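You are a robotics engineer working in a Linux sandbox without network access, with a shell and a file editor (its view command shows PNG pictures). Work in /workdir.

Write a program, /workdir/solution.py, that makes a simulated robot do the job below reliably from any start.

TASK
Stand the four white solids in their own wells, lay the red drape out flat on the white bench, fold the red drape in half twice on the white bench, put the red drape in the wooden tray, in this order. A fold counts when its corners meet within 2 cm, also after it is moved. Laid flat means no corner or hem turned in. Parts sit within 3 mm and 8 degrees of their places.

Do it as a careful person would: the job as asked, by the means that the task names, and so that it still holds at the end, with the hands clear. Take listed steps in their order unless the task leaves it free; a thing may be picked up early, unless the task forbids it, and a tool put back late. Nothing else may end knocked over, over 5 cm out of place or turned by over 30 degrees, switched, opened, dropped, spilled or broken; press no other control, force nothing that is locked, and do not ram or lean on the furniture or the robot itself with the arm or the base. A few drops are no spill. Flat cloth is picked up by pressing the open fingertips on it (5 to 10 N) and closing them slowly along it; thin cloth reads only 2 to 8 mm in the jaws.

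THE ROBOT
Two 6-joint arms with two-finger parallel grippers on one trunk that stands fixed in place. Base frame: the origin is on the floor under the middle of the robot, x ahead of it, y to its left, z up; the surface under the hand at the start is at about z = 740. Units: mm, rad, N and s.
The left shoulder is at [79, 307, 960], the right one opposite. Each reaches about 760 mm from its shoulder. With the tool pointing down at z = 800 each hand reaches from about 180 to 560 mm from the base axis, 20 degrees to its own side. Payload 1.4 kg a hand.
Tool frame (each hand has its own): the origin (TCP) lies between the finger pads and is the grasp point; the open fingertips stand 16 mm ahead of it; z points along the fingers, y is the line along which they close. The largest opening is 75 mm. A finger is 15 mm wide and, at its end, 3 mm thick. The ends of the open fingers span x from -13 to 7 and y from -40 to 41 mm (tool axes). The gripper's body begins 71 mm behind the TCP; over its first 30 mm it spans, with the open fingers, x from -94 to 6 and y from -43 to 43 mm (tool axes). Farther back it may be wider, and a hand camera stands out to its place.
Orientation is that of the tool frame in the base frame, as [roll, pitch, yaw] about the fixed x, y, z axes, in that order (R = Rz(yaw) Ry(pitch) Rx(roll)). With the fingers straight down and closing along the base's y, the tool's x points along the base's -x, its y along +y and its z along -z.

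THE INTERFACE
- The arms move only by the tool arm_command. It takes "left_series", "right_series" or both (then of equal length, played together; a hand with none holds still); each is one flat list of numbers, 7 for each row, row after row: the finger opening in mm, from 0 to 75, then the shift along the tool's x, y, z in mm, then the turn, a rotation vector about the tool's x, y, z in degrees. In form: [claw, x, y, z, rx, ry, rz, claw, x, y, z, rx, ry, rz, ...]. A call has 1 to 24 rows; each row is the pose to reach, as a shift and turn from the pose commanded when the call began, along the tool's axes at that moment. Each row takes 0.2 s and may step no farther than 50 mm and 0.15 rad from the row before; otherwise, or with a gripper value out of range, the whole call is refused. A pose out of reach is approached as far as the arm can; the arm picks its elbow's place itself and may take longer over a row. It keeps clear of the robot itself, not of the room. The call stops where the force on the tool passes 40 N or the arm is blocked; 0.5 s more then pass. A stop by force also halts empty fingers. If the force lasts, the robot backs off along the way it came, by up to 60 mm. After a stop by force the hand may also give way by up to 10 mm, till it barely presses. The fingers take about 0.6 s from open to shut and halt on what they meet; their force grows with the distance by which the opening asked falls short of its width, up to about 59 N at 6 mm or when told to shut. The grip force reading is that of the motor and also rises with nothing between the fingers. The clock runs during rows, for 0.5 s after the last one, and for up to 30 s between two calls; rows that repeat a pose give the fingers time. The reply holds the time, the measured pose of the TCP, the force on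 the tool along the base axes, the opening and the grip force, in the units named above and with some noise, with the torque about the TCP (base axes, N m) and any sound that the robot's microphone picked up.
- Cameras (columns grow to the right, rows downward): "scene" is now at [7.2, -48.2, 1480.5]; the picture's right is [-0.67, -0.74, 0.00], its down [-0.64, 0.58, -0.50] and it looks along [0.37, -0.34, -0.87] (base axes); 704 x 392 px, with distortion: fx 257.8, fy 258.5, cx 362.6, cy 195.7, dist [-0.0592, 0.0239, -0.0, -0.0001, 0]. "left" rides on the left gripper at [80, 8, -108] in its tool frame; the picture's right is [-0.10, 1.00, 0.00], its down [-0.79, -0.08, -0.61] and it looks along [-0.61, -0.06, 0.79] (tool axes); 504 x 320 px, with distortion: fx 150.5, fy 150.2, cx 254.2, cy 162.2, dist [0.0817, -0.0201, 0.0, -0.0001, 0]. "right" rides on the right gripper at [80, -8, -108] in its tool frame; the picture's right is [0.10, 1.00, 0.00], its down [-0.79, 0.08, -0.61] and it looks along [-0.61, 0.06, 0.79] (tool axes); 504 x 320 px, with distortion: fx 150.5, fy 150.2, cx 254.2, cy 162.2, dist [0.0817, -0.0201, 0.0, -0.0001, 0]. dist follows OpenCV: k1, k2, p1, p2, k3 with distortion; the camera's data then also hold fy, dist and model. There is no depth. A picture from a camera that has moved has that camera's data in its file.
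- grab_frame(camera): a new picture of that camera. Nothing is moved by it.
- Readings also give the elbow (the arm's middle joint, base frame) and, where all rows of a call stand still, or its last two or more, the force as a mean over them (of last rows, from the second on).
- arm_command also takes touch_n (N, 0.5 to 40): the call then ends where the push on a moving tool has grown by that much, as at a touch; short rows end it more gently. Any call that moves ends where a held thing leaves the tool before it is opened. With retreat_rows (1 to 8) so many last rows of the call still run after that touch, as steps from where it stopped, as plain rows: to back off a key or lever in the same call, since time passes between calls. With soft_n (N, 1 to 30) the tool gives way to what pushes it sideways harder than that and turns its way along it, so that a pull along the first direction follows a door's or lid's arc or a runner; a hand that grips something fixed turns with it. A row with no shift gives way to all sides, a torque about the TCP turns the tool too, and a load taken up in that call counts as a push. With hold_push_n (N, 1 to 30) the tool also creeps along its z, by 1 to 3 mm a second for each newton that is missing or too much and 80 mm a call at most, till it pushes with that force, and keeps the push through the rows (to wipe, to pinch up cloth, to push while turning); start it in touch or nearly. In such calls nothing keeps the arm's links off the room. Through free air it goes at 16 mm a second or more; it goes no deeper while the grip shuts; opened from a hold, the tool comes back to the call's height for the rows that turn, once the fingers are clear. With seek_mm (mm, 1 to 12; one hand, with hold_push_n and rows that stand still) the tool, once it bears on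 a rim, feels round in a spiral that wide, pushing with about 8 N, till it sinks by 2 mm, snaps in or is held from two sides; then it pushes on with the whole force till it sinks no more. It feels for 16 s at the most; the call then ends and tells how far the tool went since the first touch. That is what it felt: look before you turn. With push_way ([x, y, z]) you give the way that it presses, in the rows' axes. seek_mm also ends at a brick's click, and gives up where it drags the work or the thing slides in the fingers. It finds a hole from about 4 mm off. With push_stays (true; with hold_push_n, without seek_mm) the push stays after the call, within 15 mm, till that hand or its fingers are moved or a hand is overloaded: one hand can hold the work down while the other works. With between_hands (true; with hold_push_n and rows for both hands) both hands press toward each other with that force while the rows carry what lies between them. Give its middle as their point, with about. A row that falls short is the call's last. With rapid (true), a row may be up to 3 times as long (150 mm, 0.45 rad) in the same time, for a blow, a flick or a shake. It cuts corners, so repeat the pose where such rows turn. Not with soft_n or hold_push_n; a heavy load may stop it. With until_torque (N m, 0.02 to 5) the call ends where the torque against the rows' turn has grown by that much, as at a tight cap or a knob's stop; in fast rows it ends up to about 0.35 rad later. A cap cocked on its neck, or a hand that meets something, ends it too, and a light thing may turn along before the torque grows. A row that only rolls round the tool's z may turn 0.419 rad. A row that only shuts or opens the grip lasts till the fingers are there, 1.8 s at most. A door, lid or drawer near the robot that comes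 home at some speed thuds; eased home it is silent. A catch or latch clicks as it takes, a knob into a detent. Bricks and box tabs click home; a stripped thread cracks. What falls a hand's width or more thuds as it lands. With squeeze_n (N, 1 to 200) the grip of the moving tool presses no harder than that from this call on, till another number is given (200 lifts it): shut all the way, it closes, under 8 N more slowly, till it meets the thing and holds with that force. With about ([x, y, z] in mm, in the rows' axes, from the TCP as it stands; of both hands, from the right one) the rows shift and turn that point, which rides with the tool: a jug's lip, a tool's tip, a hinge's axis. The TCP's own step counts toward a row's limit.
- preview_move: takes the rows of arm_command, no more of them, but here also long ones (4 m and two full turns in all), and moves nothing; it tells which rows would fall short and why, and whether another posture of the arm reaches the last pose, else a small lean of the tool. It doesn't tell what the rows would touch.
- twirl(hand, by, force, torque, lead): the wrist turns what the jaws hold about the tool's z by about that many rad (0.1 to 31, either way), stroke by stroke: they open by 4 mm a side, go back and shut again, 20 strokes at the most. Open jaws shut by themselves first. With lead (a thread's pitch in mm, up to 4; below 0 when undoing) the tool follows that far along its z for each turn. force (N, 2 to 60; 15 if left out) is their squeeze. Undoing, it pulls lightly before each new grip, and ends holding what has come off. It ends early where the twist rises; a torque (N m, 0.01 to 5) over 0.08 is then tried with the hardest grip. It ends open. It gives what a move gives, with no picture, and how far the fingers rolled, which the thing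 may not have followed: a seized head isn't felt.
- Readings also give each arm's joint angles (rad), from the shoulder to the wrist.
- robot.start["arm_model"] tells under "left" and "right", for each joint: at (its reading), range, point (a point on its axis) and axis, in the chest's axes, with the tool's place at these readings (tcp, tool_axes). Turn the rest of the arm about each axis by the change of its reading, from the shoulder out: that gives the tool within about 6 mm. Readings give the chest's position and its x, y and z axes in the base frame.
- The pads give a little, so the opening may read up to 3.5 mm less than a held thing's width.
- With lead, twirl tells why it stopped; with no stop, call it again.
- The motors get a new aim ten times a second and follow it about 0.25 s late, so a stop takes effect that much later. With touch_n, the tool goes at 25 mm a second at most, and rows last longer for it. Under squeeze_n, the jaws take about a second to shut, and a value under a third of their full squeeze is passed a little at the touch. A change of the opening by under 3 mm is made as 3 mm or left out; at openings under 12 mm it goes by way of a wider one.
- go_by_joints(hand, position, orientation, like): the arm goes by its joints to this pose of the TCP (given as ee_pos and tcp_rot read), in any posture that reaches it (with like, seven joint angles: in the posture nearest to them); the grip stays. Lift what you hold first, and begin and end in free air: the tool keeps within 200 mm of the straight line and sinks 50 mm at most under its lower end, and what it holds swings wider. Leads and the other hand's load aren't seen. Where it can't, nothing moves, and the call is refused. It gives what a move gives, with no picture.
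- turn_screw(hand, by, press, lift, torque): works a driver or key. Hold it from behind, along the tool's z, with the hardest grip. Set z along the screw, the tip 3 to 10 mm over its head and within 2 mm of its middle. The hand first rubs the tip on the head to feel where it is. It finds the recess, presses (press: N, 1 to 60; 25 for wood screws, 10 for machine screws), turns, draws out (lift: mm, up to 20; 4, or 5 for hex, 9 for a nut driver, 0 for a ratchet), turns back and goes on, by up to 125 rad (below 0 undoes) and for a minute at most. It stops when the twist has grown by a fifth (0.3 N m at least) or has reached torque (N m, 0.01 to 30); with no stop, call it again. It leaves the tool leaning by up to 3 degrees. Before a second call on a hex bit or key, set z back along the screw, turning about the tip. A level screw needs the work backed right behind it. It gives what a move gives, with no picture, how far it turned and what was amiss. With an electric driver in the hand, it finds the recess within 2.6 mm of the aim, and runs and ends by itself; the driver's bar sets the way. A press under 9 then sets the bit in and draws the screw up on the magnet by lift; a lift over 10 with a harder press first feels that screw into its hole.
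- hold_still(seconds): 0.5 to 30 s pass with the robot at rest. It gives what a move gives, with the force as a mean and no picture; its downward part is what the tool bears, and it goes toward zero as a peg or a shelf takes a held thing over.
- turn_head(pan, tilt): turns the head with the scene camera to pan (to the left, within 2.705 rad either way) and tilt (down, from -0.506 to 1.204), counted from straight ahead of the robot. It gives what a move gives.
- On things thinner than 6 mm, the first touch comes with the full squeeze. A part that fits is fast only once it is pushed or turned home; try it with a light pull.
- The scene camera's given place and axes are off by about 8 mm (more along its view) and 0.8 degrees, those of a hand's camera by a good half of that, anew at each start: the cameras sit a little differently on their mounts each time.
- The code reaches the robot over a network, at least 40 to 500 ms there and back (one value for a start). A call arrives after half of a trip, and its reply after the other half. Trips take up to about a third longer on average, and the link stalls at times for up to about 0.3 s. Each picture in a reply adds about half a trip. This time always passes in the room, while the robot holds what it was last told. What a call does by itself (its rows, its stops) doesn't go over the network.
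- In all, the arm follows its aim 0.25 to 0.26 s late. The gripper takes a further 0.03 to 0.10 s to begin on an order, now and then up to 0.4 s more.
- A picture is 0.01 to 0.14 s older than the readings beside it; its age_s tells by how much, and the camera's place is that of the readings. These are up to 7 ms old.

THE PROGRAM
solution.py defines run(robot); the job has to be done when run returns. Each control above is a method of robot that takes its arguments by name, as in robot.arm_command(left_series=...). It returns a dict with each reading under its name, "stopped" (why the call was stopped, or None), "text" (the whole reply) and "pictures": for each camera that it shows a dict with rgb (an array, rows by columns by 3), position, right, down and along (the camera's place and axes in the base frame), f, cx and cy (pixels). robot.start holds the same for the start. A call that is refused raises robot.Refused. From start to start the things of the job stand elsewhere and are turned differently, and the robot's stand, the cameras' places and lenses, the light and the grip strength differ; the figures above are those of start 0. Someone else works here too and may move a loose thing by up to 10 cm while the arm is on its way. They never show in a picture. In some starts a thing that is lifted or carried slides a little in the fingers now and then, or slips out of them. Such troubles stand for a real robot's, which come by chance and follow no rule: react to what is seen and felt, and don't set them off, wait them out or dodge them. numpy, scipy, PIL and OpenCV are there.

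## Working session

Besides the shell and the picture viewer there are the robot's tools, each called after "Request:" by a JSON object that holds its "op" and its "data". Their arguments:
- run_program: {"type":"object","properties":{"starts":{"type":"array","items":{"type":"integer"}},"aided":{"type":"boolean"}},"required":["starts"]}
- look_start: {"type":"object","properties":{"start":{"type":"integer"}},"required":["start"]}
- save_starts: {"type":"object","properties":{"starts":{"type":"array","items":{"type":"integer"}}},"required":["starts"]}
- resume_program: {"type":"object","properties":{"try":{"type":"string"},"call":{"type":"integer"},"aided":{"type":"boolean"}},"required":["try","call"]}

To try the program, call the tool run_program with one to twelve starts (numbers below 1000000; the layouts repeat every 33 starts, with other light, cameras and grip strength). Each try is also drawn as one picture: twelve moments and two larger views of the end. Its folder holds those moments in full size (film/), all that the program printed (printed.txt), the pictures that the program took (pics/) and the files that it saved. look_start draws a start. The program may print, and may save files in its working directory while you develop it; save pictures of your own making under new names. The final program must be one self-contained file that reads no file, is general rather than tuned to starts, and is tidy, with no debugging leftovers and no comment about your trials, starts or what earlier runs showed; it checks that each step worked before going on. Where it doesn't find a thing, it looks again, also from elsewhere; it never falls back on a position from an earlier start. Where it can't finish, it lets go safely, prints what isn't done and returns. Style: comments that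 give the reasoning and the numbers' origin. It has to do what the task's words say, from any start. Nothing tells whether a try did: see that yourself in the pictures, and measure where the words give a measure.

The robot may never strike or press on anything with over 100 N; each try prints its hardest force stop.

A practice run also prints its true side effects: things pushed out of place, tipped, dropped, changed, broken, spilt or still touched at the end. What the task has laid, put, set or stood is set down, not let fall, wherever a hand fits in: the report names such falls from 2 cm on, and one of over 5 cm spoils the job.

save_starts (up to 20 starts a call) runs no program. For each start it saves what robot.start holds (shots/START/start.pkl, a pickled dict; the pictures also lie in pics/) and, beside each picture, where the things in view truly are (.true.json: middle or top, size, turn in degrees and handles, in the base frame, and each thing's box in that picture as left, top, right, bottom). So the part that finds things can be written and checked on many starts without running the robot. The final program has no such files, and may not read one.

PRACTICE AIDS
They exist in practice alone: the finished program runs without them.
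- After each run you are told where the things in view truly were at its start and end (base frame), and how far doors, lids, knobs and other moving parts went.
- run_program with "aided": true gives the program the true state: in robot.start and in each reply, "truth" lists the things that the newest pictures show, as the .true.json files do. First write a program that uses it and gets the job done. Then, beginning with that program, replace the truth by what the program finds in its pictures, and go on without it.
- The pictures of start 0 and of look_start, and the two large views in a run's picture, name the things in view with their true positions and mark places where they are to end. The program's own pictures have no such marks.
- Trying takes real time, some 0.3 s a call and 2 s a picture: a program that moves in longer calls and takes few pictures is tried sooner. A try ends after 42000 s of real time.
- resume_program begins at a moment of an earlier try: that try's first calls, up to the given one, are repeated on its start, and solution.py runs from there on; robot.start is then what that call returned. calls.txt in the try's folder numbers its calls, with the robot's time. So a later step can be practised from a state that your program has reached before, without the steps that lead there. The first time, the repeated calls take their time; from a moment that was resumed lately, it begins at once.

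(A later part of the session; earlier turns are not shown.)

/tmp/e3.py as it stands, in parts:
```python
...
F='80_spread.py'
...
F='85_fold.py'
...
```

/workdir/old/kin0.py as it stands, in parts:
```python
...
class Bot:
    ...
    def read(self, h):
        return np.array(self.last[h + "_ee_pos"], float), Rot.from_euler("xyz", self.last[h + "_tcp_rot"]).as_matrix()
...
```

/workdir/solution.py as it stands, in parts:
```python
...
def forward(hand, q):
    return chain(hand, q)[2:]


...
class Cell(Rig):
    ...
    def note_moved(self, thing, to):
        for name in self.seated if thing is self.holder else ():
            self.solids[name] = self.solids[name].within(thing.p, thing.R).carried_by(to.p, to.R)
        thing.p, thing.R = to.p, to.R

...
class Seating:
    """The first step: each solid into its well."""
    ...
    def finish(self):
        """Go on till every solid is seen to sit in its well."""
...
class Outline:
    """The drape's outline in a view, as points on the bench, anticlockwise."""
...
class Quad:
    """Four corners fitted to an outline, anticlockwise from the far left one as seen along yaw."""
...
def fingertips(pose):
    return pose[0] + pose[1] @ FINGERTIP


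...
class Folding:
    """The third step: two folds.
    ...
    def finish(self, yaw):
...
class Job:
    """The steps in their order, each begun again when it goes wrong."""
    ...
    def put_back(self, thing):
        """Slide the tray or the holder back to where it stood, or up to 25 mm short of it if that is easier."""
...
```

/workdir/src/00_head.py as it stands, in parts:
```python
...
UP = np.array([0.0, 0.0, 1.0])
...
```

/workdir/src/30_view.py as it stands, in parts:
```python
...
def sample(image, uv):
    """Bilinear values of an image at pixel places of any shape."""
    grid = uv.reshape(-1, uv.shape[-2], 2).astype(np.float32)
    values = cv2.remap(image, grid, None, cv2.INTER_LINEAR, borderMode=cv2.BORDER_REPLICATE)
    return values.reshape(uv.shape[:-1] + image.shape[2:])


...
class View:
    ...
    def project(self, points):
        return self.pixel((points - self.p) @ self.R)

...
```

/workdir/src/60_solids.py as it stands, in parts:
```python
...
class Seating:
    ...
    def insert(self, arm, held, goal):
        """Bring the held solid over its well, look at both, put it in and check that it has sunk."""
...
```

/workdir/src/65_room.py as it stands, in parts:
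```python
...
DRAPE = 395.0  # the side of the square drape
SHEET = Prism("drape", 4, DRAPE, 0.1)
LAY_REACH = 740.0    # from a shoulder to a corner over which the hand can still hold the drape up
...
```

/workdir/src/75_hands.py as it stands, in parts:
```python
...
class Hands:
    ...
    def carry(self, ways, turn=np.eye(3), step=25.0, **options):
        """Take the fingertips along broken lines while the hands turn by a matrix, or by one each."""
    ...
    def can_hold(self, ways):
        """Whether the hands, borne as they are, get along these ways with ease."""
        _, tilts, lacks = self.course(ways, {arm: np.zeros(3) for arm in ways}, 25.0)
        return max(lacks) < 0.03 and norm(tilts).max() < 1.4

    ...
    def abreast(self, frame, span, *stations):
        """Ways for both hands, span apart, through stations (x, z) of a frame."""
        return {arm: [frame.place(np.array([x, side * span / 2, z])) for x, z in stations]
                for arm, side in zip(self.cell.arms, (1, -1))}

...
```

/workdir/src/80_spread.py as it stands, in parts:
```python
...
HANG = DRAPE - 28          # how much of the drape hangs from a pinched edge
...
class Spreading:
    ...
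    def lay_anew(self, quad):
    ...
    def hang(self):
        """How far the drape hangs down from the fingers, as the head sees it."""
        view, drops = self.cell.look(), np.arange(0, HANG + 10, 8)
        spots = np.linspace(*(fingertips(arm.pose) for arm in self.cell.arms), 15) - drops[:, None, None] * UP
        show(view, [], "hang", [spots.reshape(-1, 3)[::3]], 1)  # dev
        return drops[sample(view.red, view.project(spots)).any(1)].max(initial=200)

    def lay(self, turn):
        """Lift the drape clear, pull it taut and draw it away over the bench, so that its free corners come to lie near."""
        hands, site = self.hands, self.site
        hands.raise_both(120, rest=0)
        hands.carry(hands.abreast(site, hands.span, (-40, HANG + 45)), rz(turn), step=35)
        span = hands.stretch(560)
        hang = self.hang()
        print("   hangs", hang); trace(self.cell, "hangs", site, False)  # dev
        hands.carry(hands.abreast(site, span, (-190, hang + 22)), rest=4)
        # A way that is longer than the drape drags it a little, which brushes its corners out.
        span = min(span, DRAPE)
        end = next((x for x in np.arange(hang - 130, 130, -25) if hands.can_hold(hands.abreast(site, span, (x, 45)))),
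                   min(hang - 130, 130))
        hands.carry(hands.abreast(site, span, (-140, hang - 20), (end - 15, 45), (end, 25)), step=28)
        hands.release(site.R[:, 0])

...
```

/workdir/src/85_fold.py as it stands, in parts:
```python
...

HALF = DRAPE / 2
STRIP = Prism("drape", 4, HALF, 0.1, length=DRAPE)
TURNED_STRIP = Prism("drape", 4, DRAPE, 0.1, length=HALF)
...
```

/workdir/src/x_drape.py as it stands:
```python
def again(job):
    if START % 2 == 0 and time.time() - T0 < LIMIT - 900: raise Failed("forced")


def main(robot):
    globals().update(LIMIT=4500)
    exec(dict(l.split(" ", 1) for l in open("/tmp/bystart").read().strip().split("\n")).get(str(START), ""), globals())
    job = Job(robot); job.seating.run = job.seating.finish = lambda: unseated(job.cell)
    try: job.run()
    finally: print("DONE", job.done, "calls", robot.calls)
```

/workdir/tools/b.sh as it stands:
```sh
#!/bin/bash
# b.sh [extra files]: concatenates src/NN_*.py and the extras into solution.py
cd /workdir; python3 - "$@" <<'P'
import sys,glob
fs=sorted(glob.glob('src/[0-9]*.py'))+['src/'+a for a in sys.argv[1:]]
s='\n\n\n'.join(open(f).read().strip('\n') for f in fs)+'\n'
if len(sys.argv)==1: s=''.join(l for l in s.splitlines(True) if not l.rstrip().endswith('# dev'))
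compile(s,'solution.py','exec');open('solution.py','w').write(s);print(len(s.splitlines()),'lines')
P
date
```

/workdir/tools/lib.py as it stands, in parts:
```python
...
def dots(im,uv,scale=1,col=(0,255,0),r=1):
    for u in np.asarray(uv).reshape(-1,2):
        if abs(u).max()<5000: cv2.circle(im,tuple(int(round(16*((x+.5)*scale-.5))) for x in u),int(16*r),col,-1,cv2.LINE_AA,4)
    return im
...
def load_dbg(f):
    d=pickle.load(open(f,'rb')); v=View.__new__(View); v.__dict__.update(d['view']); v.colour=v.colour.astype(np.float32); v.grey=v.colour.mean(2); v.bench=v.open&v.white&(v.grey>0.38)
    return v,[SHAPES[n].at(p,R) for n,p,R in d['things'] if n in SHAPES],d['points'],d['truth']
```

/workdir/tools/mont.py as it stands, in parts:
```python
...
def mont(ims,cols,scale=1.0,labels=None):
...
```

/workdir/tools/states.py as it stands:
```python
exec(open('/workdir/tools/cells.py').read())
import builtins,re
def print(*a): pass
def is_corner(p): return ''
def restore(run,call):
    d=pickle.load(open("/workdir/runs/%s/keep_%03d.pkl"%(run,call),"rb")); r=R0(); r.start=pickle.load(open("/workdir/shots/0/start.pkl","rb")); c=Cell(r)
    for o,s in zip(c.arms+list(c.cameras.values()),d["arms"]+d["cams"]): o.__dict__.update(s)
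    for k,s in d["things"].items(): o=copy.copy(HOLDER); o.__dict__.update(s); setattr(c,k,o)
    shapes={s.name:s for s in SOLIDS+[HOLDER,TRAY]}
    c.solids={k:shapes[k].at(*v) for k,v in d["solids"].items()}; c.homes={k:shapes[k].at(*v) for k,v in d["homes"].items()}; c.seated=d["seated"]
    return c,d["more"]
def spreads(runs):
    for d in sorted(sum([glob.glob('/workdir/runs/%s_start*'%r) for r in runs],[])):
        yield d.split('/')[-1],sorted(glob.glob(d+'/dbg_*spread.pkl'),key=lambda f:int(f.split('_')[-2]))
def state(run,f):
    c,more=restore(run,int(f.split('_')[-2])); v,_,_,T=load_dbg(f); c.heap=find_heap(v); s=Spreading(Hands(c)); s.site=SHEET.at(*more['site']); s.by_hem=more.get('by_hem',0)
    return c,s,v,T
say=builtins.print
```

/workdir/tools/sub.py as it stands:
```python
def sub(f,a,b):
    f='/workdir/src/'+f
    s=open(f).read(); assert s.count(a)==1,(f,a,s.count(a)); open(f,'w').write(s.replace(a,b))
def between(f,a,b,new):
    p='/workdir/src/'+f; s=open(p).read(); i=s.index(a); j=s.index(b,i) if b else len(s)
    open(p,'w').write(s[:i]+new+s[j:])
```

Request:
{"op": "run_program", "data": {"starts": [0,4,12,20,24,8,13,15,17,21,22,25], "aided": true}}

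```text
start 0: the program ran to its end; ended at 227 s after 91 calls; force stops 0; side effects: drape tray was pushed out of place; drape is still touched; picture: runs/152_start0/film.png
truly, at the start (base frame, mm): wooden holder middle [661.0, -84.0, 752.0], turned -14.0 degrees; white cube middle [446.0, 107.0, 770.0], turned -65.0 degrees; white cylinder middle [517.0, 72.0, 783.0], turned -159.0 degrees; white six-sided prism middle [587.0, 165.0, 779.0], turned -21.0 degrees; white ball middle [507.0, 202.0, 774.0], turned -136.0 degrees; red drape middle [317.0, -185.0, 758.0], its own corners [[366.0, -192.0, 741.0], [332.0, -60.0, 741.0], [288.0, -206.0, 748.0], [332.0, -317.0, 741.0]], 23% lying open; white bench top [450.0, -252.0, 740.0], turned 45.0 degrees; parts board middle [504.0, 144.0, 747.0], turned -136.0 degrees; wooden tray middle [86.0, -474.0, 754.0], turned -145.0 degrees
truly, at the end (base frame, mm): wooden holder middle [689.0, -3.0, 752.0], turned -14.0 degrees; white cube middle [446.0, 107.0, 770.0], turned -65.0 degrees; white cylinder middle [517.0, 72.0, 783.0], turned -159.0 degrees; white six-sided prism middle [587.0, 165.0, 779.0], turned -21.0 degrees; white ball middle [507.0, 202.0, 774.0], turned -136.0 degrees; red drape middle [387.0, -289.0, 1080.0], its own corners [[385.0, -110.0, 916.0], [382.0, -114.0, 1122.0], [328.0, -421.0, 1067.0], [375.0, -495.0, 953.0]], 18% lying open; white bench top [450.0, -252.0, 740.0], turned 45.0 degrees

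start 4: the program ran to its end; ended at 236 s after 110 calls; force stops 1, the hardest at 40 N; side effects: drape is still touched; picture: runs/152_start4/film.png
truly, at the start (base frame, mm): wooden holder middle [675.0, -124.0, 752.0], turned -144.0 degrees; white cube middle [500.0, 125.0, 770.0], turned -140.0 degrees; white cylinder middle [552.0, 65.0, 783.0], turned -140.0 degrees; white six-sided prism middle [616.0, 119.0, 779.0], turned -140.0 degrees; white ball middle [564.0, 180.0, 774.0], turned -140.0 degrees; red drape middle [442.0, -210.0, 760.0], its own corners [[471.0, -201.0, 743.0], [428.0, -83.0, 741.0], [404.0, -267.0, 741.0], [458.0, -322.0, 741.0]], 24% lying open; white bench top [485.0, -287.0, 740.0], turned 45.0 degrees; wooden tray middle [97.0, -487.0, 754.0], turned -133.0 degrees
truly, at the end (base frame, mm): wooden holder middle [751.0, -106.0, 752.0], turned -142.0 degrees; white cube middle [500.0, 125.0, 770.0], turned -140.0 degrees; white cylinder middle [552.0, 65.0, 783.0], turned -140.0 degrees; white six-sided prism middle [616.0, 119.0, 779.0], turned -140.0 degrees; white ball middle [564.0, 180.0, 774.0], turned -140.0 degrees; red drape middle [417.0, -302.0, 1021.0], its own corners [[326.0, -215.0, 806.0], [376.0, -201.0, 1102.0], [455.0, -392.0, 1081.0], [472.0, -489.0, 892.0]], 11% lying open; white bench top [485.0, -287.0, 740.0], turned 45.0 degrees; drape tray top [65.0, -508.0, 745.0], turned -132.0 degrees

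start 12: the program ran to its end; ended at 183 s after 83 calls; force stops 0; side effects: drape tray was pushed out of place; drape is still touched; picture: runs/152_start12/film.png
truly, at the start (base frame, mm): wooden holder middle [694.0, -7.0, 752.0], turned -88.0 degrees; white cube middle [471.0, 70.0, 770.0], turned 42.0 degrees; white cylinder middle [548.0, 86.0, 783.0], turned 43.0 degrees; white six-sided prism middle [617.0, 148.0, 776.0], turned 62.0 degrees; white ball middle [525.0, 169.0, 774.0], turned -136.0 degrees; red drape middle [408.0, -255.0, 760.0], its own corners [[449.0, -245.0, 741.0], [424.0, -126.0, 741.0], [361.0, -336.0, 741.0], [458.0, -386.0, 741.0]], 25% lying open; white bench top [485.0, -287.0, 740.0], turned 45.0 degrees; wooden tray middle [138.0, -466.0, 754.0], turned -143.0 degrees; parts board middle [523.0, 111.0, 747.0], turned -136.0 degrees
truly, at the end (base frame, mm): wooden holder middle [694.0, -7.0, 752.0], turned -88.0 degrees; white cube middle [471.0, 70.0, 770.0], turned 42.0 degrees; white cylinder middle [548.0, 86.0, 783.0], turned 43.0 degrees; red drape middle [416.0, -307.0, 1026.0], its own corners [[351.0, -185.0, 809.0], [378.0, -122.0, 1115.0], [453.0, -428.0, 1076.0], [475.0, -514.0, 881.0]], 9% lying open; drape tray top [68.0, -461.0, 745.0], turned -143.0 degrees

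start 20: the program ran to its end; ended at 234 s after 118 calls; force stops 1, the hardest at 40 N; side effects: drape tray was pushed out of place; drape is still touched; picture: runs/152_start20/film.png
truly, at the start (base frame, mm): wooden holder middle [631.0, -84.0, 752.0], turned 132.0 degrees; white cube middle [442.0, 113.0, 770.0], turned -123.0 degrees; white cylinder middle [521.0, 65.0, 783.0], turned -149.0 degrees; white six-sided prism middle [581.0, 191.0, 775.0], turned 76.0 degrees; white ball middle [487.0, 184.0, 774.0], turned -123.0 degrees; red drape middle [388.0, -148.0, 759.0], its own corners [[426.0, -140.0, 741.0], [390.0, -20.0, 741.0], [356.0, -201.0, 741.0], [439.0, -264.0, 741.0]], 23% lying open; white bench top [450.0, -252.0, 740.0], turned 45.0 degrees; wooden tray middle [120.0, -465.0, 754.0], turned -136.0 degrees; parts board middle [498.0, 127.0, 747.0], turned -123.0 degrees
truly, at the end (base frame, mm): wooden holder middle [686.0, 22.0, 752.0], turned 135.0 degrees; white cube middle [442.0, 113.0, 770.0], turned -123.0 degrees; white cylinder middle [521.0, 65.0, 783.0], turned -149.0 degrees; white six-sided prism middle [581.0, 191.0, 775.0], turned 76.0 degrees; white ball middle [487.0, 184.0, 774.0], turned -123.0 degrees; red drape middle [367.0, -225.0, 1083.0], its own corners [[317.0, -62.0, 965.0], [357.0, -72.0, 1131.0], [366.0, -363.0, 1076.0], [369.0, -379.0, 887.0]], 12% lying open; white bench top [450.0, -252.0, 740.0], turned 45.0 degrees; drape tray top [252.0, -709.0, 745.0], turned -134.0 degrees

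start 24: the program ran to its end; ended at 188 s after 92 calls; force stops 0; side effects: drape tray was pushed out of place; drape is still touched; picture: runs/152_start24/film.png
truly, at the start (base frame, mm): wooden holder middle [662.0, -125.0, 752.0], turned -28.0 degrees; white cube middle [512.0, 66.0, 770.0], turned 73.0 degrees; white cylinder middle [580.0, 27.0, 783.0], turned -96.0 degrees; white six-sided prism middle [602.0, 104.0, 779.0], turned -24.0 degrees; white ball middle [491.0, -37.0, 764.0], turned 113.0 degrees; red drape middle [409.0, -275.0, 758.0], its own corners [[452.0, -277.0, 741.0], [420.0, -153.0, 742.0], [374.0, -276.0, 741.0], [434.0, -417.0, 741.0]], 23% lying open; white bench top [450.0, -323.0, 740.0], turned 45.0 degrees; wooden tray middle [93.0, -464.0, 754.0], turned -133.0 degrees; parts board middle [532.0, 65.0, 747.0], turned -121.0 degrees
truly, at the end (base frame, mm): wooden holder middle [673.0, -48.0, 752.0], turned -27.0 degrees; white cube middle [512.0, 66.0, 770.0], turned 73.0 degrees; white cylinder middle [580.0, 27.0, 783.0], turned -96.0 degrees; white six-sided prism middle [602.0, 104.0, 779.0], turned -24.0 degrees; white ball middle [491.0, -37.0, 764.0], turned 113.0 degrees; red drape middle [382.0, -329.0, 1026.0], its own corners [[382.0, -446.0, 814.0], [436.0, -268.0, 881.0], [365.0, -278.0, 1107.0], [381.0, -458.0, 1146.0]], 13% lying open

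start 8: the program ran to its end; ended at 172 s after 80 calls; force stops 0; side effects: drape tray was pushed out of place; drape is still touched; picture: runs/152_start8/film.png
truly, at the start (base frame, mm): wooden holder middle [496.0, 481.0, 752.0], turned 59.0 degrees; white cube middle [223.0, 565.0, 770.0], turned -101.0 degrees; white cylinder middle [326.0, 507.0, 783.0], turned 50.0 degrees; white six-sided prism middle [317.0, 632.0, 779.0], turned -101.0 degrees; white ball middle [239.0, 647.0, 774.0], turned -101.0 degrees; red drape middle [423.0, 198.0, 763.0], its own corners [[479.0, 216.0, 741.0], [354.0, 290.0, 741.0], [411.0, 169.0, 741.0], [533.0, 114.0, 745.0]], 20% lying open; drape tray top [358.0, -39.0, 745.0], turned -81.0 degrees; wooden tray middle [358.0, -39.0, 754.0], turned -81.0 degrees; parts board middle [270.0, 598.0, 747.0], turned -101.0 degrees
truly, at the end (base frame, mm): wooden holder middle [496.0, 481.0, 752.0], turned 59.0 degrees; white cube middle [223.0, 565.0, 770.0], turned -101.0 degrees; white cylinder middle [326.0, 507.0, 783.0], turned 50.0 degrees; white six-sided prism middle [317.0, 632.0, 779.0], turned -101.0 degrees; white ball middle [239.0, 647.0, 774.0], turned -101.0 degrees; red drape middle [430.0, 142.0, 1080.0], its own corners [[415.0, 323.0, 926.0], [427.0, 297.0, 1121.0], [447.0, 56.0, 1144.0], [464.0, -2.0, 926.0]], 14% lying open; white bench top [496.0, 240.0, 740.0], turned 90.0 degrees; drape tray top [359.0, -247.0, 745.0], turned -89.0 degrees

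start 13: the program ran to its end; ended at 162 s after 85 calls; force stops 0; side effects: drape tray was pushed out of place; drape is still touched; picture: runs/152_start13/film.png
truly, at the start (base frame, mm): wooden holder middle [520.0, 469.0, 752.0], turned -16.0 degrees; white cube middle [220.0, 420.0, 770.0], turned -90.0 degrees; white cylinder middle [300.0, 421.0, 783.0], turned -90.0 degrees; white six-sided prism middle [321.0, 556.0, 776.0], turned -94.0 degrees; white ball middle [219.0, 504.0, 774.0], turned -90.0 degrees; red drape middle [450.0, 168.0, 758.0], its own corners [[489.0, 214.0, 741.0], [359.0, 281.0, 741.0], [456.0, 122.0, 743.0], [552.0, 99.0, 741.0]], 24% lying open; drape tray top [337.0, -213.0, 745.0], turned -81.0 degrees; parts board middle [259.0, 462.0, 747.0], turned -90.0 degrees; wooden tray middle [337.0, -213.0, 754.0], turned -81.0 degrees
truly, at the end (base frame, mm): wooden holder middle [520.0, 469.0, 752.0], turned -16.0 degrees; white cube middle [220.0, 420.0, 770.0], turned -90.0 degrees; white cylinder middle [300.0, 421.0, 783.0], turned -90.0 degrees; white six-sided prism middle [321.0, 556.0, 776.0], turned -94.0 degrees; white ball middle [219.0, 504.0, 774.0], turned -90.0 degrees; red drape middle [420.0, 145.0, 1083.0], its own corners [[439.0, 325.0, 920.0], [434.0, 336.0, 1128.0], [378.0, 30.0, 1074.0], [384.0, -52.0, 932.0]], 12% lying open; white bench top [496.0, 140.0, 740.0], turned 90.0 degrees; drape tray top [336.0, -264.0, 745.0], turned -81.0 degrees

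start 15: the program ran to its end; ended at 181 s after 90 calls; force stops 0; side effects: drape tray was pushed out of place; drape is still touched; picture: runs/152_start15/film.png
truly, at the start (base frame, mm): wooden holder middle [507.0, 439.0, 752.0], turned 53.0 degrees; white cube middle [227.0, 448.0, 770.0], turned -78.0 degrees; white cylinder middle [305.0, 464.0, 783.0], turned -78.0 degrees; white six-sided prism middle [288.0, 546.0, 779.0], turned -78.0 degrees; white ball middle [210.0, 530.0, 774.0], turned -78.0 degrees; red drape middle [419.0, 212.0, 762.0], its own corners [[450.0, 242.0, 741.0], [333.0, 298.0, 741.0], [423.0, 146.0, 741.0], [508.0, 136.0, 761.0]], 22% lying open; drape tray top [359.0, -166.0, 745.0], turned -107.0 degrees; wooden tray middle [359.0, -166.0, 754.0], turned -107.0 degrees; parts board middle [258.0, 497.0, 747.0], turned -78.0 degrees
truly, at the end (base frame, mm): wooden holder middle [507.0, 439.0, 752.0], turned 53.0 degrees; white cube middle [227.0, 448.0, 770.0], turned -78.0 degrees; white cylinder middle [305.0, 464.0, 783.0], turned -78.0 degrees; white six-sided prism middle [288.0, 546.0, 779.0], turned -78.0 degrees; red drape middle [435.0, 111.0, 1095.0], its own corners [[469.0, 319.0, 1046.0], [451.0, 284.0, 1116.0], [425.0, -62.0, 1096.0], [432.0, -36.0, 902.0]], 13% lying open; white bench top [496.0, 190.0, 740.0], turned 90.0 degrees; drape tray top [266.0, -275.0, 745.0], turned -90.0 degrees

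start 17: the program ran to its end; ended at 184 s after 77 calls; force stops 0; side effects: drape tray was pushed out of place; drape is still touched; picture: runs/152_start17/film.png
truly, at the start (base frame, mm): wooden holder middle [519.0, 490.0, 752.0], turned -80.0 degrees; white cube middle [237.0, 444.0, 770.0], turned -16.0 degrees; white cylinder middle [310.0, 382.0, 780.0], turned -139.0 degrees; white six-sided prism middle [355.0, 456.0, 776.0], turned 164.0 degrees; white ball middle [346.0, 527.0, 772.0], turned -108.0 degrees; red drape middle [449.0, 74.0, 763.0], its own corners [[497.0, 111.0, 741.0], [377.0, 179.0, 741.0], [445.0, 47.0, 747.0], [540.0, -10.0, 751.0]], 21% lying open; white bench top [496.0, 140.0, 740.0], turned 90.0 degrees; drape tray top [364.0, -207.0, 745.0], turned -72.0 degrees; parts board middle [268.0, 490.0, 747.0], turned -102.0 degrees; wooden tray middle [364.0, -207.0, 754.0], turned -72.0 degrees
truly, at the end (base frame, mm): wooden holder middle [519.0, 490.0, 752.0], turned -80.0 degrees; white cube middle [237.0, 444.0, 770.0], turned -16.0 degrees; white cylinder middle [310.0, 382.0, 780.0], turned -139.0 degrees; white six-sided prism middle [355.0, 456.0, 776.0], turned 164.0 degrees; white ball middle [346.0, 527.0, 772.0], turned -108.0 degrees; red drape middle [393.0, 156.0, 1080.0], its own corners [[345.0, 339.0, 940.0], [387.0, 323.0, 1115.0], [402.0, 54.0, 1106.0], [407.0, -29.0, 908.0]], 12% lying open; white bench top [496.0, 140.0, 740.0], turned 90.0 degrees; drape tray top [362.0, -275.0, 745.0], turned -71.0 degrees

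start 21: the program ran to its end; ended at 176 s after 84 calls; force stops 0; side effects: drape tray was pushed out of place; drape is still touched; picture: runs/152_start21/film.png
truly, at the start (base frame, mm): wooden holder middle [526.0, 472.0, 752.0], turned -5.0 degrees; white cube middle [250.0, 425.0, 770.0], turned -76.0 degrees; white cylinder middle [328.0, 444.0, 783.0], turned -76.0 degrees; white six-sided prism middle [300.0, 514.0, 779.0], turned -121.0 degrees; white ball middle [230.0, 506.0, 774.0], turned -76.0 degrees; red drape middle [376.0, 95.0, 760.0], its own corners [[393.0, 128.0, 741.0], [284.0, 193.0, 741.0], [386.0, 21.0, 741.0], [491.0, 45.0, 741.0]], 23% lying open; white bench top [496.0, 140.0, 740.0], turned 90.0 degrees; drape tray top [385.0, -135.0, 745.0], turned -86.0 degrees; parts board middle [279.0, 475.0, 747.0], turned -76.0 degrees; wooden tray middle [385.0, -135.0, 754.0], turned -86.0 degrees
truly, at the end (base frame, mm): wooden holder middle [526.0, 472.0, 752.0], turned -5.0 degrees; white cube middle [250.0, 425.0, 770.0], turned -76.0 degrees; white cylinder middle [328.0, 444.0, 783.0], turned -76.0 degrees; white six-sided prism middle [300.0, 514.0, 779.0], turned -121.0 degrees; white ball middle [230.0, 506.0, 774.0], turned -76.0 degrees; red drape middle [390.0, 149.0, 1093.0], its own corners [[300.0, 296.0, 1004.0], [400.0, 319.0, 1133.0], [387.0, -6.0, 1090.0], [380.0, -8.0, 912.0]], 14% lying open; white bench top [496.0, 140.0, 740.0], turned 90.0 degrees; drape tray top [394.0, -253.0, 745.0], turned -87.0 degrees

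start 22: the program ran to its end; ended at 178 s after 85 calls; force stops 0; side effects: drape tray was pushed out of place; drape is still touched; picture: runs/152_start22/film.png
truly, at the start (base frame, mm): wooden holder middle [509.0, 375.0, 752.0], turned 46.0 degrees; white cube middle [259.0, 423.0, 770.0], turned -74.0 degrees; white cylinder middle [346.0, 413.0, 783.0], turned -16.0 degrees; white six-sided prism middle [315.0, 492.0, 779.0], turned 1.0 degrees; white ball middle [216.0, 537.0, 772.0], turned 27.0 degrees; red drape middle [343.0, 108.0, 761.0], its own corners [[361.0, 133.0, 741.0], [255.0, 196.0, 741.0], [350.0, 43.0, 741.0], [438.0, 59.0, 741.0]], 20% lying open; white bench top [496.0, 140.0, 740.0], turned 90.0 degrees; drape tray top [378.0, -130.0, 745.0], turned -105.0 degrees; parts board middle [286.0, 475.0, 747.0], turned -74.0 degrees; wooden tray middle [378.0, -130.0, 754.0], turned -105.0 degrees
truly, at the end (base frame, mm): wooden holder middle [509.0, 375.0, 752.0], turned 46.0 degrees; white cube middle [259.0, 423.0, 770.0], turned -74.0 degrees; white cylinder middle [346.0, 413.0, 783.0], turned -16.0 degrees; white six-sided prism middle [315.0, 492.0, 779.0], turned 1.0 degrees; white ball middle [216.0, 537.0, 772.0], turned 27.0 degrees; red drape middle [425.0, 39.0, 1068.0], its own corners [[410.0, 52.0, 1016.0], [432.0, 168.0, 1131.0], [426.0, -71.0, 1104.0], [444.0, -46.0, 847.0]], 12% lying open; white bench top [496.0, 140.0, 740.0], turned 90.0 degrees; drape tray top [279.0, -338.0, 745.0], turned -91.0 degrees

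start 25: the program ran to its end; ended at 156 s after 77 calls; force stops 0; side effects: drape tray was pushed out of place; drape is still touched; picture: runs/152_start25/film.png
truly, at the start (base frame, mm): wooden holder middle [505.0, 603.0, 752.0], turned -71.0 degrees; white cube middle [228.0, 540.0, 770.0], turned -98.0 degrees; white cylinder middle [324.0, 528.0, 783.0], turned -11.0 degrees; white six-sided prism middle [328.0, 617.0, 779.0], turned -44.0 degrees; white ball middle [239.0, 623.0, 774.0], turned -98.0 degrees; red drape middle [363.0, 263.0, 761.0], its own corners [[378.0, 292.0, 741.0], [272.0, 344.0, 741.0], [380.0, 200.0, 741.0], [453.0, 199.0, 741.0]], 22% lying open; white bench top [496.0, 240.0, 740.0], turned 90.0 degrees; drape tray top [343.0, -56.0, 745.0], turned -91.0 degrees; wooden tray middle [343.0, -56.0, 754.0], turned -91.0 degrees; parts board middle [273.0, 576.0, 747.0], turned -98.0 degrees
truly, at the end (base frame, mm): wooden holder middle [505.0, 603.0, 752.0], turned -71.0 degrees; white cube middle [228.0, 540.0, 770.0], turned -98.0 degrees; white cylinder middle [324.0, 528.0, 783.0], turned -11.0 degrees; white six-sided prism middle [328.0, 617.0, 779.0], turned -44.0 degrees; red drape middle [440.0, 258.0, 1095.0], its own corners [[430.0, 451.0, 1043.0], [467.0, 437.0, 1133.0], [407.0, 116.0, 1065.0], [432.0, 91.0, 921.0]], 16% lying open; white bench top [496.0, 240.0, 740.0], turned 90.0 degrees; drape tray top [326.0, -139.0, 745.0], turned -92.0 degrees
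```

```bash
cd /workdir; tail -12 runs/152_start8/log.txt | cut -c1-200; for s in 20 4 15 22; do echo == $s; grep -vE "^   (agreement|touch|pressed|shut)|^ +File|^    [a-z]|Traceback" runs/152_start$s/log.txt | head -24 | cut -c1-190; done
```

```text
  File "solution.py", line 2692, in hang
    return drops[sample(view.red, view.project(spots)).any(1)].max(initial=200)
                 ~~~~~~^^^^^^^^^^^^^^^^^^^^^^^^^^^^^^^
  File "solution.py", line 534, in sample
    values = cv2.remap(image, grid, None, cv2.INTER_LINEAR, borderMode=cv2.BORDER_REPLICATE)
cv2.error: OpenCV(4.12.0) :-1: error: (-5:Bad argument) in function 'remap'
> Overload resolution failed:
>  - src data type = bool is not supported
>  - Expected Ptr<cv::UMat> for argument 'src'


real 368 cpu 12
== 20
   refind holder 0.88 vs truth [1.2 0.6 2.6] tilt 0/0
   refind tray 0.78 vs truth [ 2.1 -5.7  2.3] tilt 0/0
SEATED call 44 real 98
   refind holder 0.88 vs truth [1.2 0.7 2.6] tilt 0/0
   refind tray 0.78 vs truth [ 1.9 -5.3  2.3] tilt 0/0
site [ 420. -260.] 0 6.15 3 [array([ 48., 108.]), array([ 138.7, -242.7])]
shift holder [ 48. 108.] 0 0.09 right [67. 38.  0.] 16.0 45 call 45
   refind holder 0.81 vs truth [4.3 2.7 0.6] tilt 0/0
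   width 18.4
  ! stopped in row 11 (right hand): the force on the tool passed its limit at 40 N (the readings are from after the stop); the commanded pose is now the m [16.3]
Shifting the holder was stopped: stopped in row 11 (right hand): the force on the tool passed its limit at 40 N (the readings are from after the stop); the commanded pose is now the measured
   refind holder 0.88 vs truth [1.7 0.9 2.5] tilt 0/0
   refind tray 0.78 vs truth [ 2.1 -5.7  2.3] tilt 0/0
shift holder [16.3 68.1] 0 0.18 right [67. 38.  0.] 16.0 45 call 61
   refind holder 0.80 vs truth [4.7 2.1 1.1] tilt 0/0
   width 20.7
   refind holder 0.68 vs truth [3.3 6.4 1.8] tilt 0/0
shift tray [ 138.7 -242.7] 1 0.38 right [-137.  -35.   -2.] 5.0 30 call 76
   refind tray 0.80 vs truth [  0.8 -10.4   0.8] tilt 0/0
   width 4.6
   refind tray 0.84 vs truth [  7.1 -10.4   2.3] tilt 0/0
   refind holder 0.88 vs truth [1.2 1.6 2.6] tilt 0/0
   refind tray 0.78 vs truth [ 4.3 -4.9  2. ] tilt 0/0
   quad [ 400.4 -171.6] len [210.9 264.  162.4 121. ] blunt [10.7 24.2  9.4  0.6] waves [26.7 25.   9.1 40.8] area 0.228
== 4
   refind holder 0.88 vs truth [1.1 1.  2.6] tilt 0/0
   refind tray 0.76 vs truth [-2.8  0.8  2.1] tilt 0/0
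SEATED call 44 real 105
   refind holder 0.88 vs truth [1.1 0.9 2.5] tilt 0/0
   refind tray 0.76 vs truth [-3.   0.9  2.1] tilt 0/0
site [ 460. -310.] 15 4.63 1 [array([72.,  0.]), array([-34.7, -17.3])]
shift holder [72.  0.] 0 0.03 right [ 38. -67.   0.] 16.0 50 call 45
   refind holder 0.84 vs truth [3.8 3.1 1.3] tilt 0/0
  ! stopped in row 2 (right hand): the force on the tool passed its limit at 40 N (the readings are from after the stop); the commanded pose is now the me [26.6]
Shifting the holder was stopped: stopped in row 2 (right hand): the force on the tool passed its limit at 40 N (the readings are from after the stop); the commanded pose is now the measured 
   refind holder 0.88 vs truth [0.9 1.1 2.6] tilt 0/0
   refind tray 0.77 vs truth [-2.9  0.8  2.1] tilt 0/0
shift holder [70.  -2.1] 0 0.03 right [ 38. -67.   0.] 16.0 50 call 59
   refind holder 0.74 vs truth [2.6 3.2 1.8] tilt 0/0
   width 21.5
   refind holder 0.83 vs truth [3.2 3.2 2.7] tilt 0/0
shift tray [-34.7 -17.3] 0 0.95 right [-137.   35.   -2.] 5.0 0 call 74
   refind tray 0.58 vs truth [-6.1 -2.2  0.5] tilt 0/0
   width 4.8
   refind tray 0.65 vs truth [-5.7 -1.5  0.5] tilt 0/0
   refind holder 0.88 vs truth [1.1 1.3 2.5] tilt 0/0
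   refind tray 0.77 vs truth [-2.9  0.4  2. ] tilt 0/0
   quad [ 450.  -236.8] len [260.7 140.8 137.6 234.5] blunt [25.7  2.1  1.3 12.5] waves [34.7  4.5 31.2 20.1] area 0.236
DRAPE spread [[471, -200, 742], [428, -84, 741], [404, -267, 741], [457, -326, 741]] open 0.24 top 801.0 call 89 real 257
== 15
   refind holder 0.87 vs truth [1.3 2.8 1.9] tilt 0/0
   refind tray 0.90 vs truth [ 0.7 -1.4  2.3] tilt 0/0
SEATED call 46 real 114
   refind holder 0.87 vs truth [1.3 2.8 1.9] tilt 0/0
   refind tray 0.90 vs truth [ 0.7 -1.4  2.3] tilt 0/0
site [480.  90.] -5 0.47 1 [array([0., 0.]), array([ -86.7, -121.3])]
shift tray [ -86.7 -121.3] 18 0.87 right [ 137. -105.   -2.] 5.0 20 call 47
   refind tray 0.78 vs truth [ 5.5 -1.7  2.3] tilt 0/0
   width 4.8
   refind tray 0.77 vs truth [4.9 0.8 2. ] tilt 0/0
   refind holder 0.87 vs truth [1.3 2.8 1.9] tilt 0/0
   refind tray 0.87 vs truth [-0.5 -1.2  1.8] tilt 0/0
   quad [431.3 207.9] len [155.2 230.5 174.5 174.3] blunt [11.5 17.3  6.1 10. ] waves [11.  29.1  3.9 32.3] area 0.219
DRAPE spread [[450, 242, 741], [333, 298, 741], [423, 146, 741], [508, 136, 761]] open 0.22 top 814.0 call 65 real 158
   widths [4, 2] call 77
   lack 0.00 [-12. -30.   0.  27. -13.  -5.]
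   lack 0.00 [-12. -29.   0.  27. -13.  -5.]
   lack 0.00 [-12. -29.   0.  26. -13.  -4.]
   lack 0.00 [-12. -29.   0.  26. -13.  -4.]
   lack 0.00 [-12. -29.   0.  26. -13.  -4.]
   lack 0.00 [ -7. -30.  -0.  19. -18.  -3.]
   lack 0.00 [ -7. -30.  -0.  19. -18.  -3.]
   lack 0.00 [ -7. -30.  -0.  19. -18.  -3.]
   lack 0.00 [ -3. -30.  -0.  16. -21.  -3.]
== 22
   refind holder 0.88 vs truth [-1.4  1.8  2.2] tilt 0/0
   refind tray 0.81 vs truth [0.2 0.2 2.2] tilt 0/0
SEATED call 47 real 108
   refind holder 0.88 vs truth [-1.4  1.8  2.2] tilt 0/0
   refind tray 0.81 vs truth [0.3 0.2 2.2] tilt 0/0
site [470.  40.] -5 0.97 11 [array([0., 0.]), array([-104., -208.])]
shift tray [-104. -208.] 15 0.89 right [-137.  -35.   -2.] 5.0 0 call 48
   refind tray 0.75 vs truth [ 1.6 -3.6  1.7] tilt 0/0
   width 4.7
   refind tray 0.85 vs truth [ 1.3 -3.8  2.7] tilt 0/0
   refind holder 0.88 vs truth [-1.4  1.8  2.2] tilt 0/0
   refind tray 0.87 vs truth [ 0.4 -0.4  1.9] tilt 0/0
   quad [346.2 115.1] len [191.3 163.  187.2 141.5] blunt [ 6.4 18.3  0.9 11.3] waves [14.2 30.2 30.2 14.8] area 0.195
DRAPE spread [[361, 133, 741], [255, 196, 741], [349, 44, 741], [438, 59, 741]] open 0.21 top 813.0 call 64 real 175
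   widths [2.5, 2.2] call 76
   stretch 268 236
DONE 1 calls 85
         ~~~~^^^^^^^^^^^^
         ~~~~~~~^^
    ~~~~^^
    ~~~~~~~~~~^^
    ~~~~~~~~~~~~~~~~~~^^
    ~~~~~~~~~~~~~^^^^^^
    ~~~~~~~~^^^^^^
```

```bash
cd /workdir; python3 - <<'E'
import sys; sys.path.insert(0,'/workdir/tools')
from sub import *
sub('80_spread.py','sample(view.red, view.project(spots))','sample(np.uint8(view.red), view.project(spots))')
E
cat > /tmp/t8.py <<'E'
exec(open('/workdir/tools/states.py').read())
tiles=[]
for f in sorted(glob.glob('/workdir/runs/152_start*/dbg_*hang.pkl')):
    v,_,P,T=load_dbg(f); P=P[0]; a=P[0]; b=a+(P[4]-a)*14/12; drops=np.arange(0,HANG+10,8)
    spots=np.linspace(a,b,15)-drops[:,None,None]*UP; red=sample(np.uint8(v.red),v.project(spots))
    h=drops[red.any(1)].max(initial=200); d=T['red drape']; low=2*d['centre'][2]-d['top_z'] if 'centre' in d else 0
    say(f.split('/')[-2],h,'lowest corner',round(a[2]-min(c[2] for c in d['own_corners'])), 'box',round(a[2]-low))
    im=bgr(v); dots(im,v.project(spots[red>0]),r=.5); u=v.project(spots).reshape(-1,2).mean(0).astype(int); im=np.pad(im,((200,200),(200,200),(0,0)))[u[1]+100:u[1]+300,u[0]+70:u[0]+330]; tiles.append(im)
cv2.imwrite('/workdir/v/a.png',mont(tiles,6))
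E
python3 /tmp/t8.py
```

```text
152_start0 240.0 lowest corner 243 box 178
152_start12 344.0 lowest corner 342 box 263
152_start13 256.0 lowest corner 230 box 170
152_start15 208.0 lowest corner 245 box 142
152_start17 240.0 lowest corner 238 box 165
152_start20 264.0 lowest corner 274 box 192
152_start21 248.0 lowest corner 238 box 147
152_start22 320.0 lowest corner 303 box 204
152_start24 344.0 lowest corner 331 box 265
152_start25 200.0 lowest corner 224 box 126
152_start4 376.0 lowest corner 337 box 257
152_start8 256.0 lowest corner 225 box 177
```

View /workdir/v/a.png

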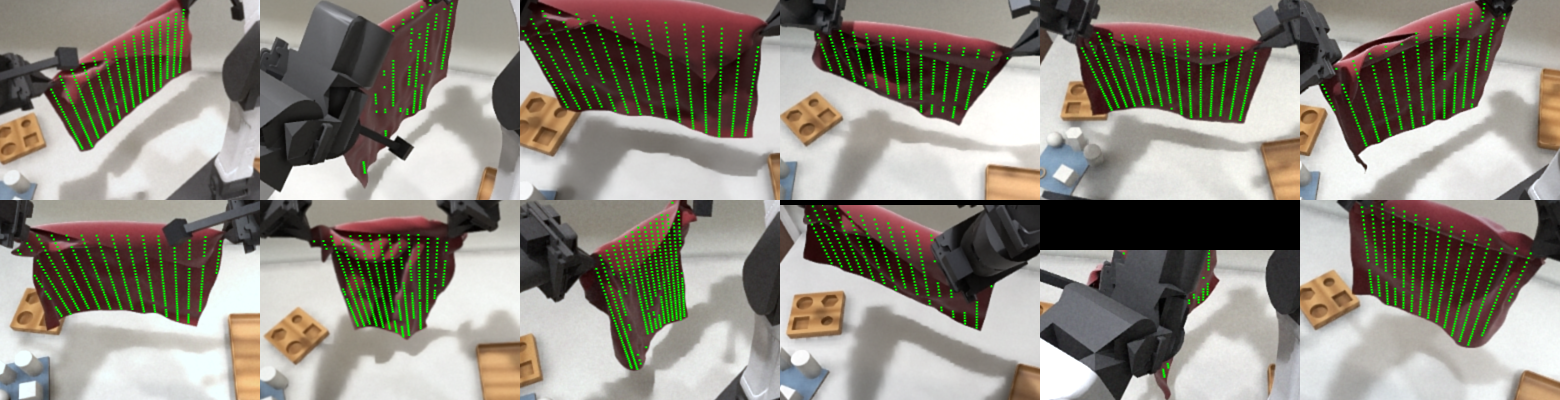

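```bash
cd /workdir; python3 - <<'E'
import sys; sys.path.insert(0,'/workdir/tools')
from sub import *
sub('80_spread.py','''        spots = np.linspace(*(fingertips(arm.pose) for arm in self.cell.arms), 15) - drops[:, None, None] * UP
''','''        left, right = (fingertips(arm.pose) for arm in self.cell.arms)
        spots = left + np.outer(np.linspace(-0.2, 1.2, 21), right - left) - drops[:, None, None] * UP
''')
sub('80_spread.py','max(initial=200)','max(initial=210)')
E
cat > tools/names.py <<'E'
"""Undefined globals, unknown attributes and unused definitions in solution.py"""
import ast,builtins,symtable,re
src=open('/workdir/solution.py').read(); tree=ast.parse(src); top=symtable.symtable(src,'s','exec')
defined={s.get_name() for s in top.get_symbols() if s.is_assigned() or s.is_imported() or s.is_namespace()}|set(dir(builtins))
def walk(t):
    for s in t.get_symbols():
        if s.is_referenced() and s.is_global() and s.get_name() not in defined: print('undefined',s.get_name(),'in',t.get_name())
    for c in t.get_children(): walk(c)
walk(top)
attrs={n.attr for n in ast.walk(tree) if isinstance(n,ast.Attribute) and isinstance(n.ctx,ast.Store)}|{n.name for n in ast.walk(tree) if isinstance(n,ast.FunctionDef)}|{t.id for c in ast.walk(tree) if isinstance(c,ast.ClassDef) for t in ast.walk(c) if isinstance(t,ast.Name) and isinstance(t.ctx,ast.Store)}
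for n in ast.walk(tree):
    if isinstance(n,ast.Attribute) and isinstance(n.value,ast.Name) and n.value.id in('self','cell','hands','quad','edge','outline','view','arm','grip','site') and n.attr not in attrs: print('attribute',n.value.id,n.attr,n.lineno)
names=[n.name for n in ast.walk(tree) if isinstance(n,(ast.FunctionDef,ast.ClassDef))]+[s.get_name() for s in top.get_symbols() if s.is_assigned() or s.is_imported()]
print('unused',sorted({n for n in names if len(re.findall(r'\b%s\b'%n,src))==1 and not n.startswith('__')}))
E
tools/b.sh; python3 tools/names.py; tools/b.sh x_dev.py x_drape.py; python3 tools/names.py
cat > /tmp/t9.py <<'E'
exec(open('/workdir/tools/states.py').read())
# dry run with a robot that does what it is told
def trace(*a,**k): pass
keep=sides=drape=trace
class Fake:
    class Refused(Exception): pass
def dry(c,view):
    def follow(tracks):
        for arm,t in tracks.items(): arm.told=t[-1][:2]; arm.claw=t[-1][2]; arm.read=forward(arm.hand,arm.aim-arm.offset); arm.width=max(arm.claw,2)
    c.follow=follow; c.look=lambda arm=None:view; c.glance=lambda:view
for run,call in (('151_start2',None),('151_start16',None)):
    f=dict(spreads([run[:3]]))[run][0]; c,s,v,T=state(run,f); dry(c,v); s.lay_anew(Quad(Outline(v),0)); say('lay ok',[fingertips(a.goal) for a in c.arms])
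c,s,v,T=state('151_start2','/workdir/runs/151_start2/dbg_117_spread.pkl'); dry(c,v); s.run(); F=Folding(s.hands,s.site)
for step in (F.first,lambda:F.finish(0.)):
    try: step()
    except Failed as e: say(e)
j=Job.__new__(Job); j.cell=c; j.done=4; j.seating=Seating(c); c.shift=lambda t,g:(say('shift',g.p-c.homes[t.name].p),c.note_moved(t,g)); t=time.time(); j.put_back(c.tray); say(time.time()-t)
E
python3 /tmp/t9.py
```

```text
3058 lines
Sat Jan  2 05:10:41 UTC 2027
unused ['wait']
3243 lines
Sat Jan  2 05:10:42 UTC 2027
unused ['inframe', 'restore', 'variant', 'wait']
lay ok [array([733.86, 381.02, 871.86]), array([698.06,  -8.1 , 874.72])]
lay ok [array([678.9 , -91.04, 879.64]), array([ 683.54, -459.72,  861.24])]Traceback (most recent call last):
  File "/tmp/t9.py", line 15, in <module>
    try: step()
         ~~~~^^
  File "/workdir/src/85_fold.py", line 77, in first
    check_fold(self.halve(self.gather(quad, Pleat.margin), goal, 0), DRAPE)
                          ~~~~~~~~~~~^^^^^^^^^^^^^^^^^^^^
  File "/workdir/src/85_fold.py", line 151, in gather
    for grip, off in zip(grips, self.off_middle(quad, pleats))]
                                ~~~~~~~~~~~~~~~^^^^^^^^^^^^^^
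  File "/workdir/src/85_fold.py", line 131, in off_middle
    show(view, [], "end" + view.camera.name[0], [[end]], 1)  # dev
                           ^^^^^^^^^^^
AttributeError: 'View' object has no attribute 'camera'
```

```bash
cd /workdir; python3 - <<'E'
import sys; sys.path.insert(0,'/workdir/tools')
from sub import *
between('80_spread.py','        span = min(span, DRAPE)\n','        hands.carry(hands.abreast(site, span, (-140','''        span, end = min(span, DRAPE), min(hang - 130, HALF - 15)
        while end > 130 and not hands.can_hold(hands.abreast(site, span, (end, 45))):
            end -= 20
''')
sub('85_fold.py','HALF = DRAPE / 2\n','')
sub('65_room.py','SHEET = Prism','HALF = DRAPE / 2\nSHEET = Prism')
E
sed -i 's/^def dry(c,view):/def dry(c,view):\n    view.camera=c.cameras[None]/' /tmp/t9.py; python3 /tmp/t9.py; cp /tmp/t9.py tools/dry.py; tools/b.sh x_dev.py x_drape.py
```

```text
lay ok [array([672.73, 386.6 , 866.69]), array([637.54,  -1.08, 869.79])]
lay ok [array([624.91, -82.79, 871.08]), array([ 620.02, -459.71,  861.38])]
the corners of the fold do not meet
the corners of the fold do not meet
shift [0. 0. 0.]
7.715269327163696
3243 lines
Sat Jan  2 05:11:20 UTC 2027
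```

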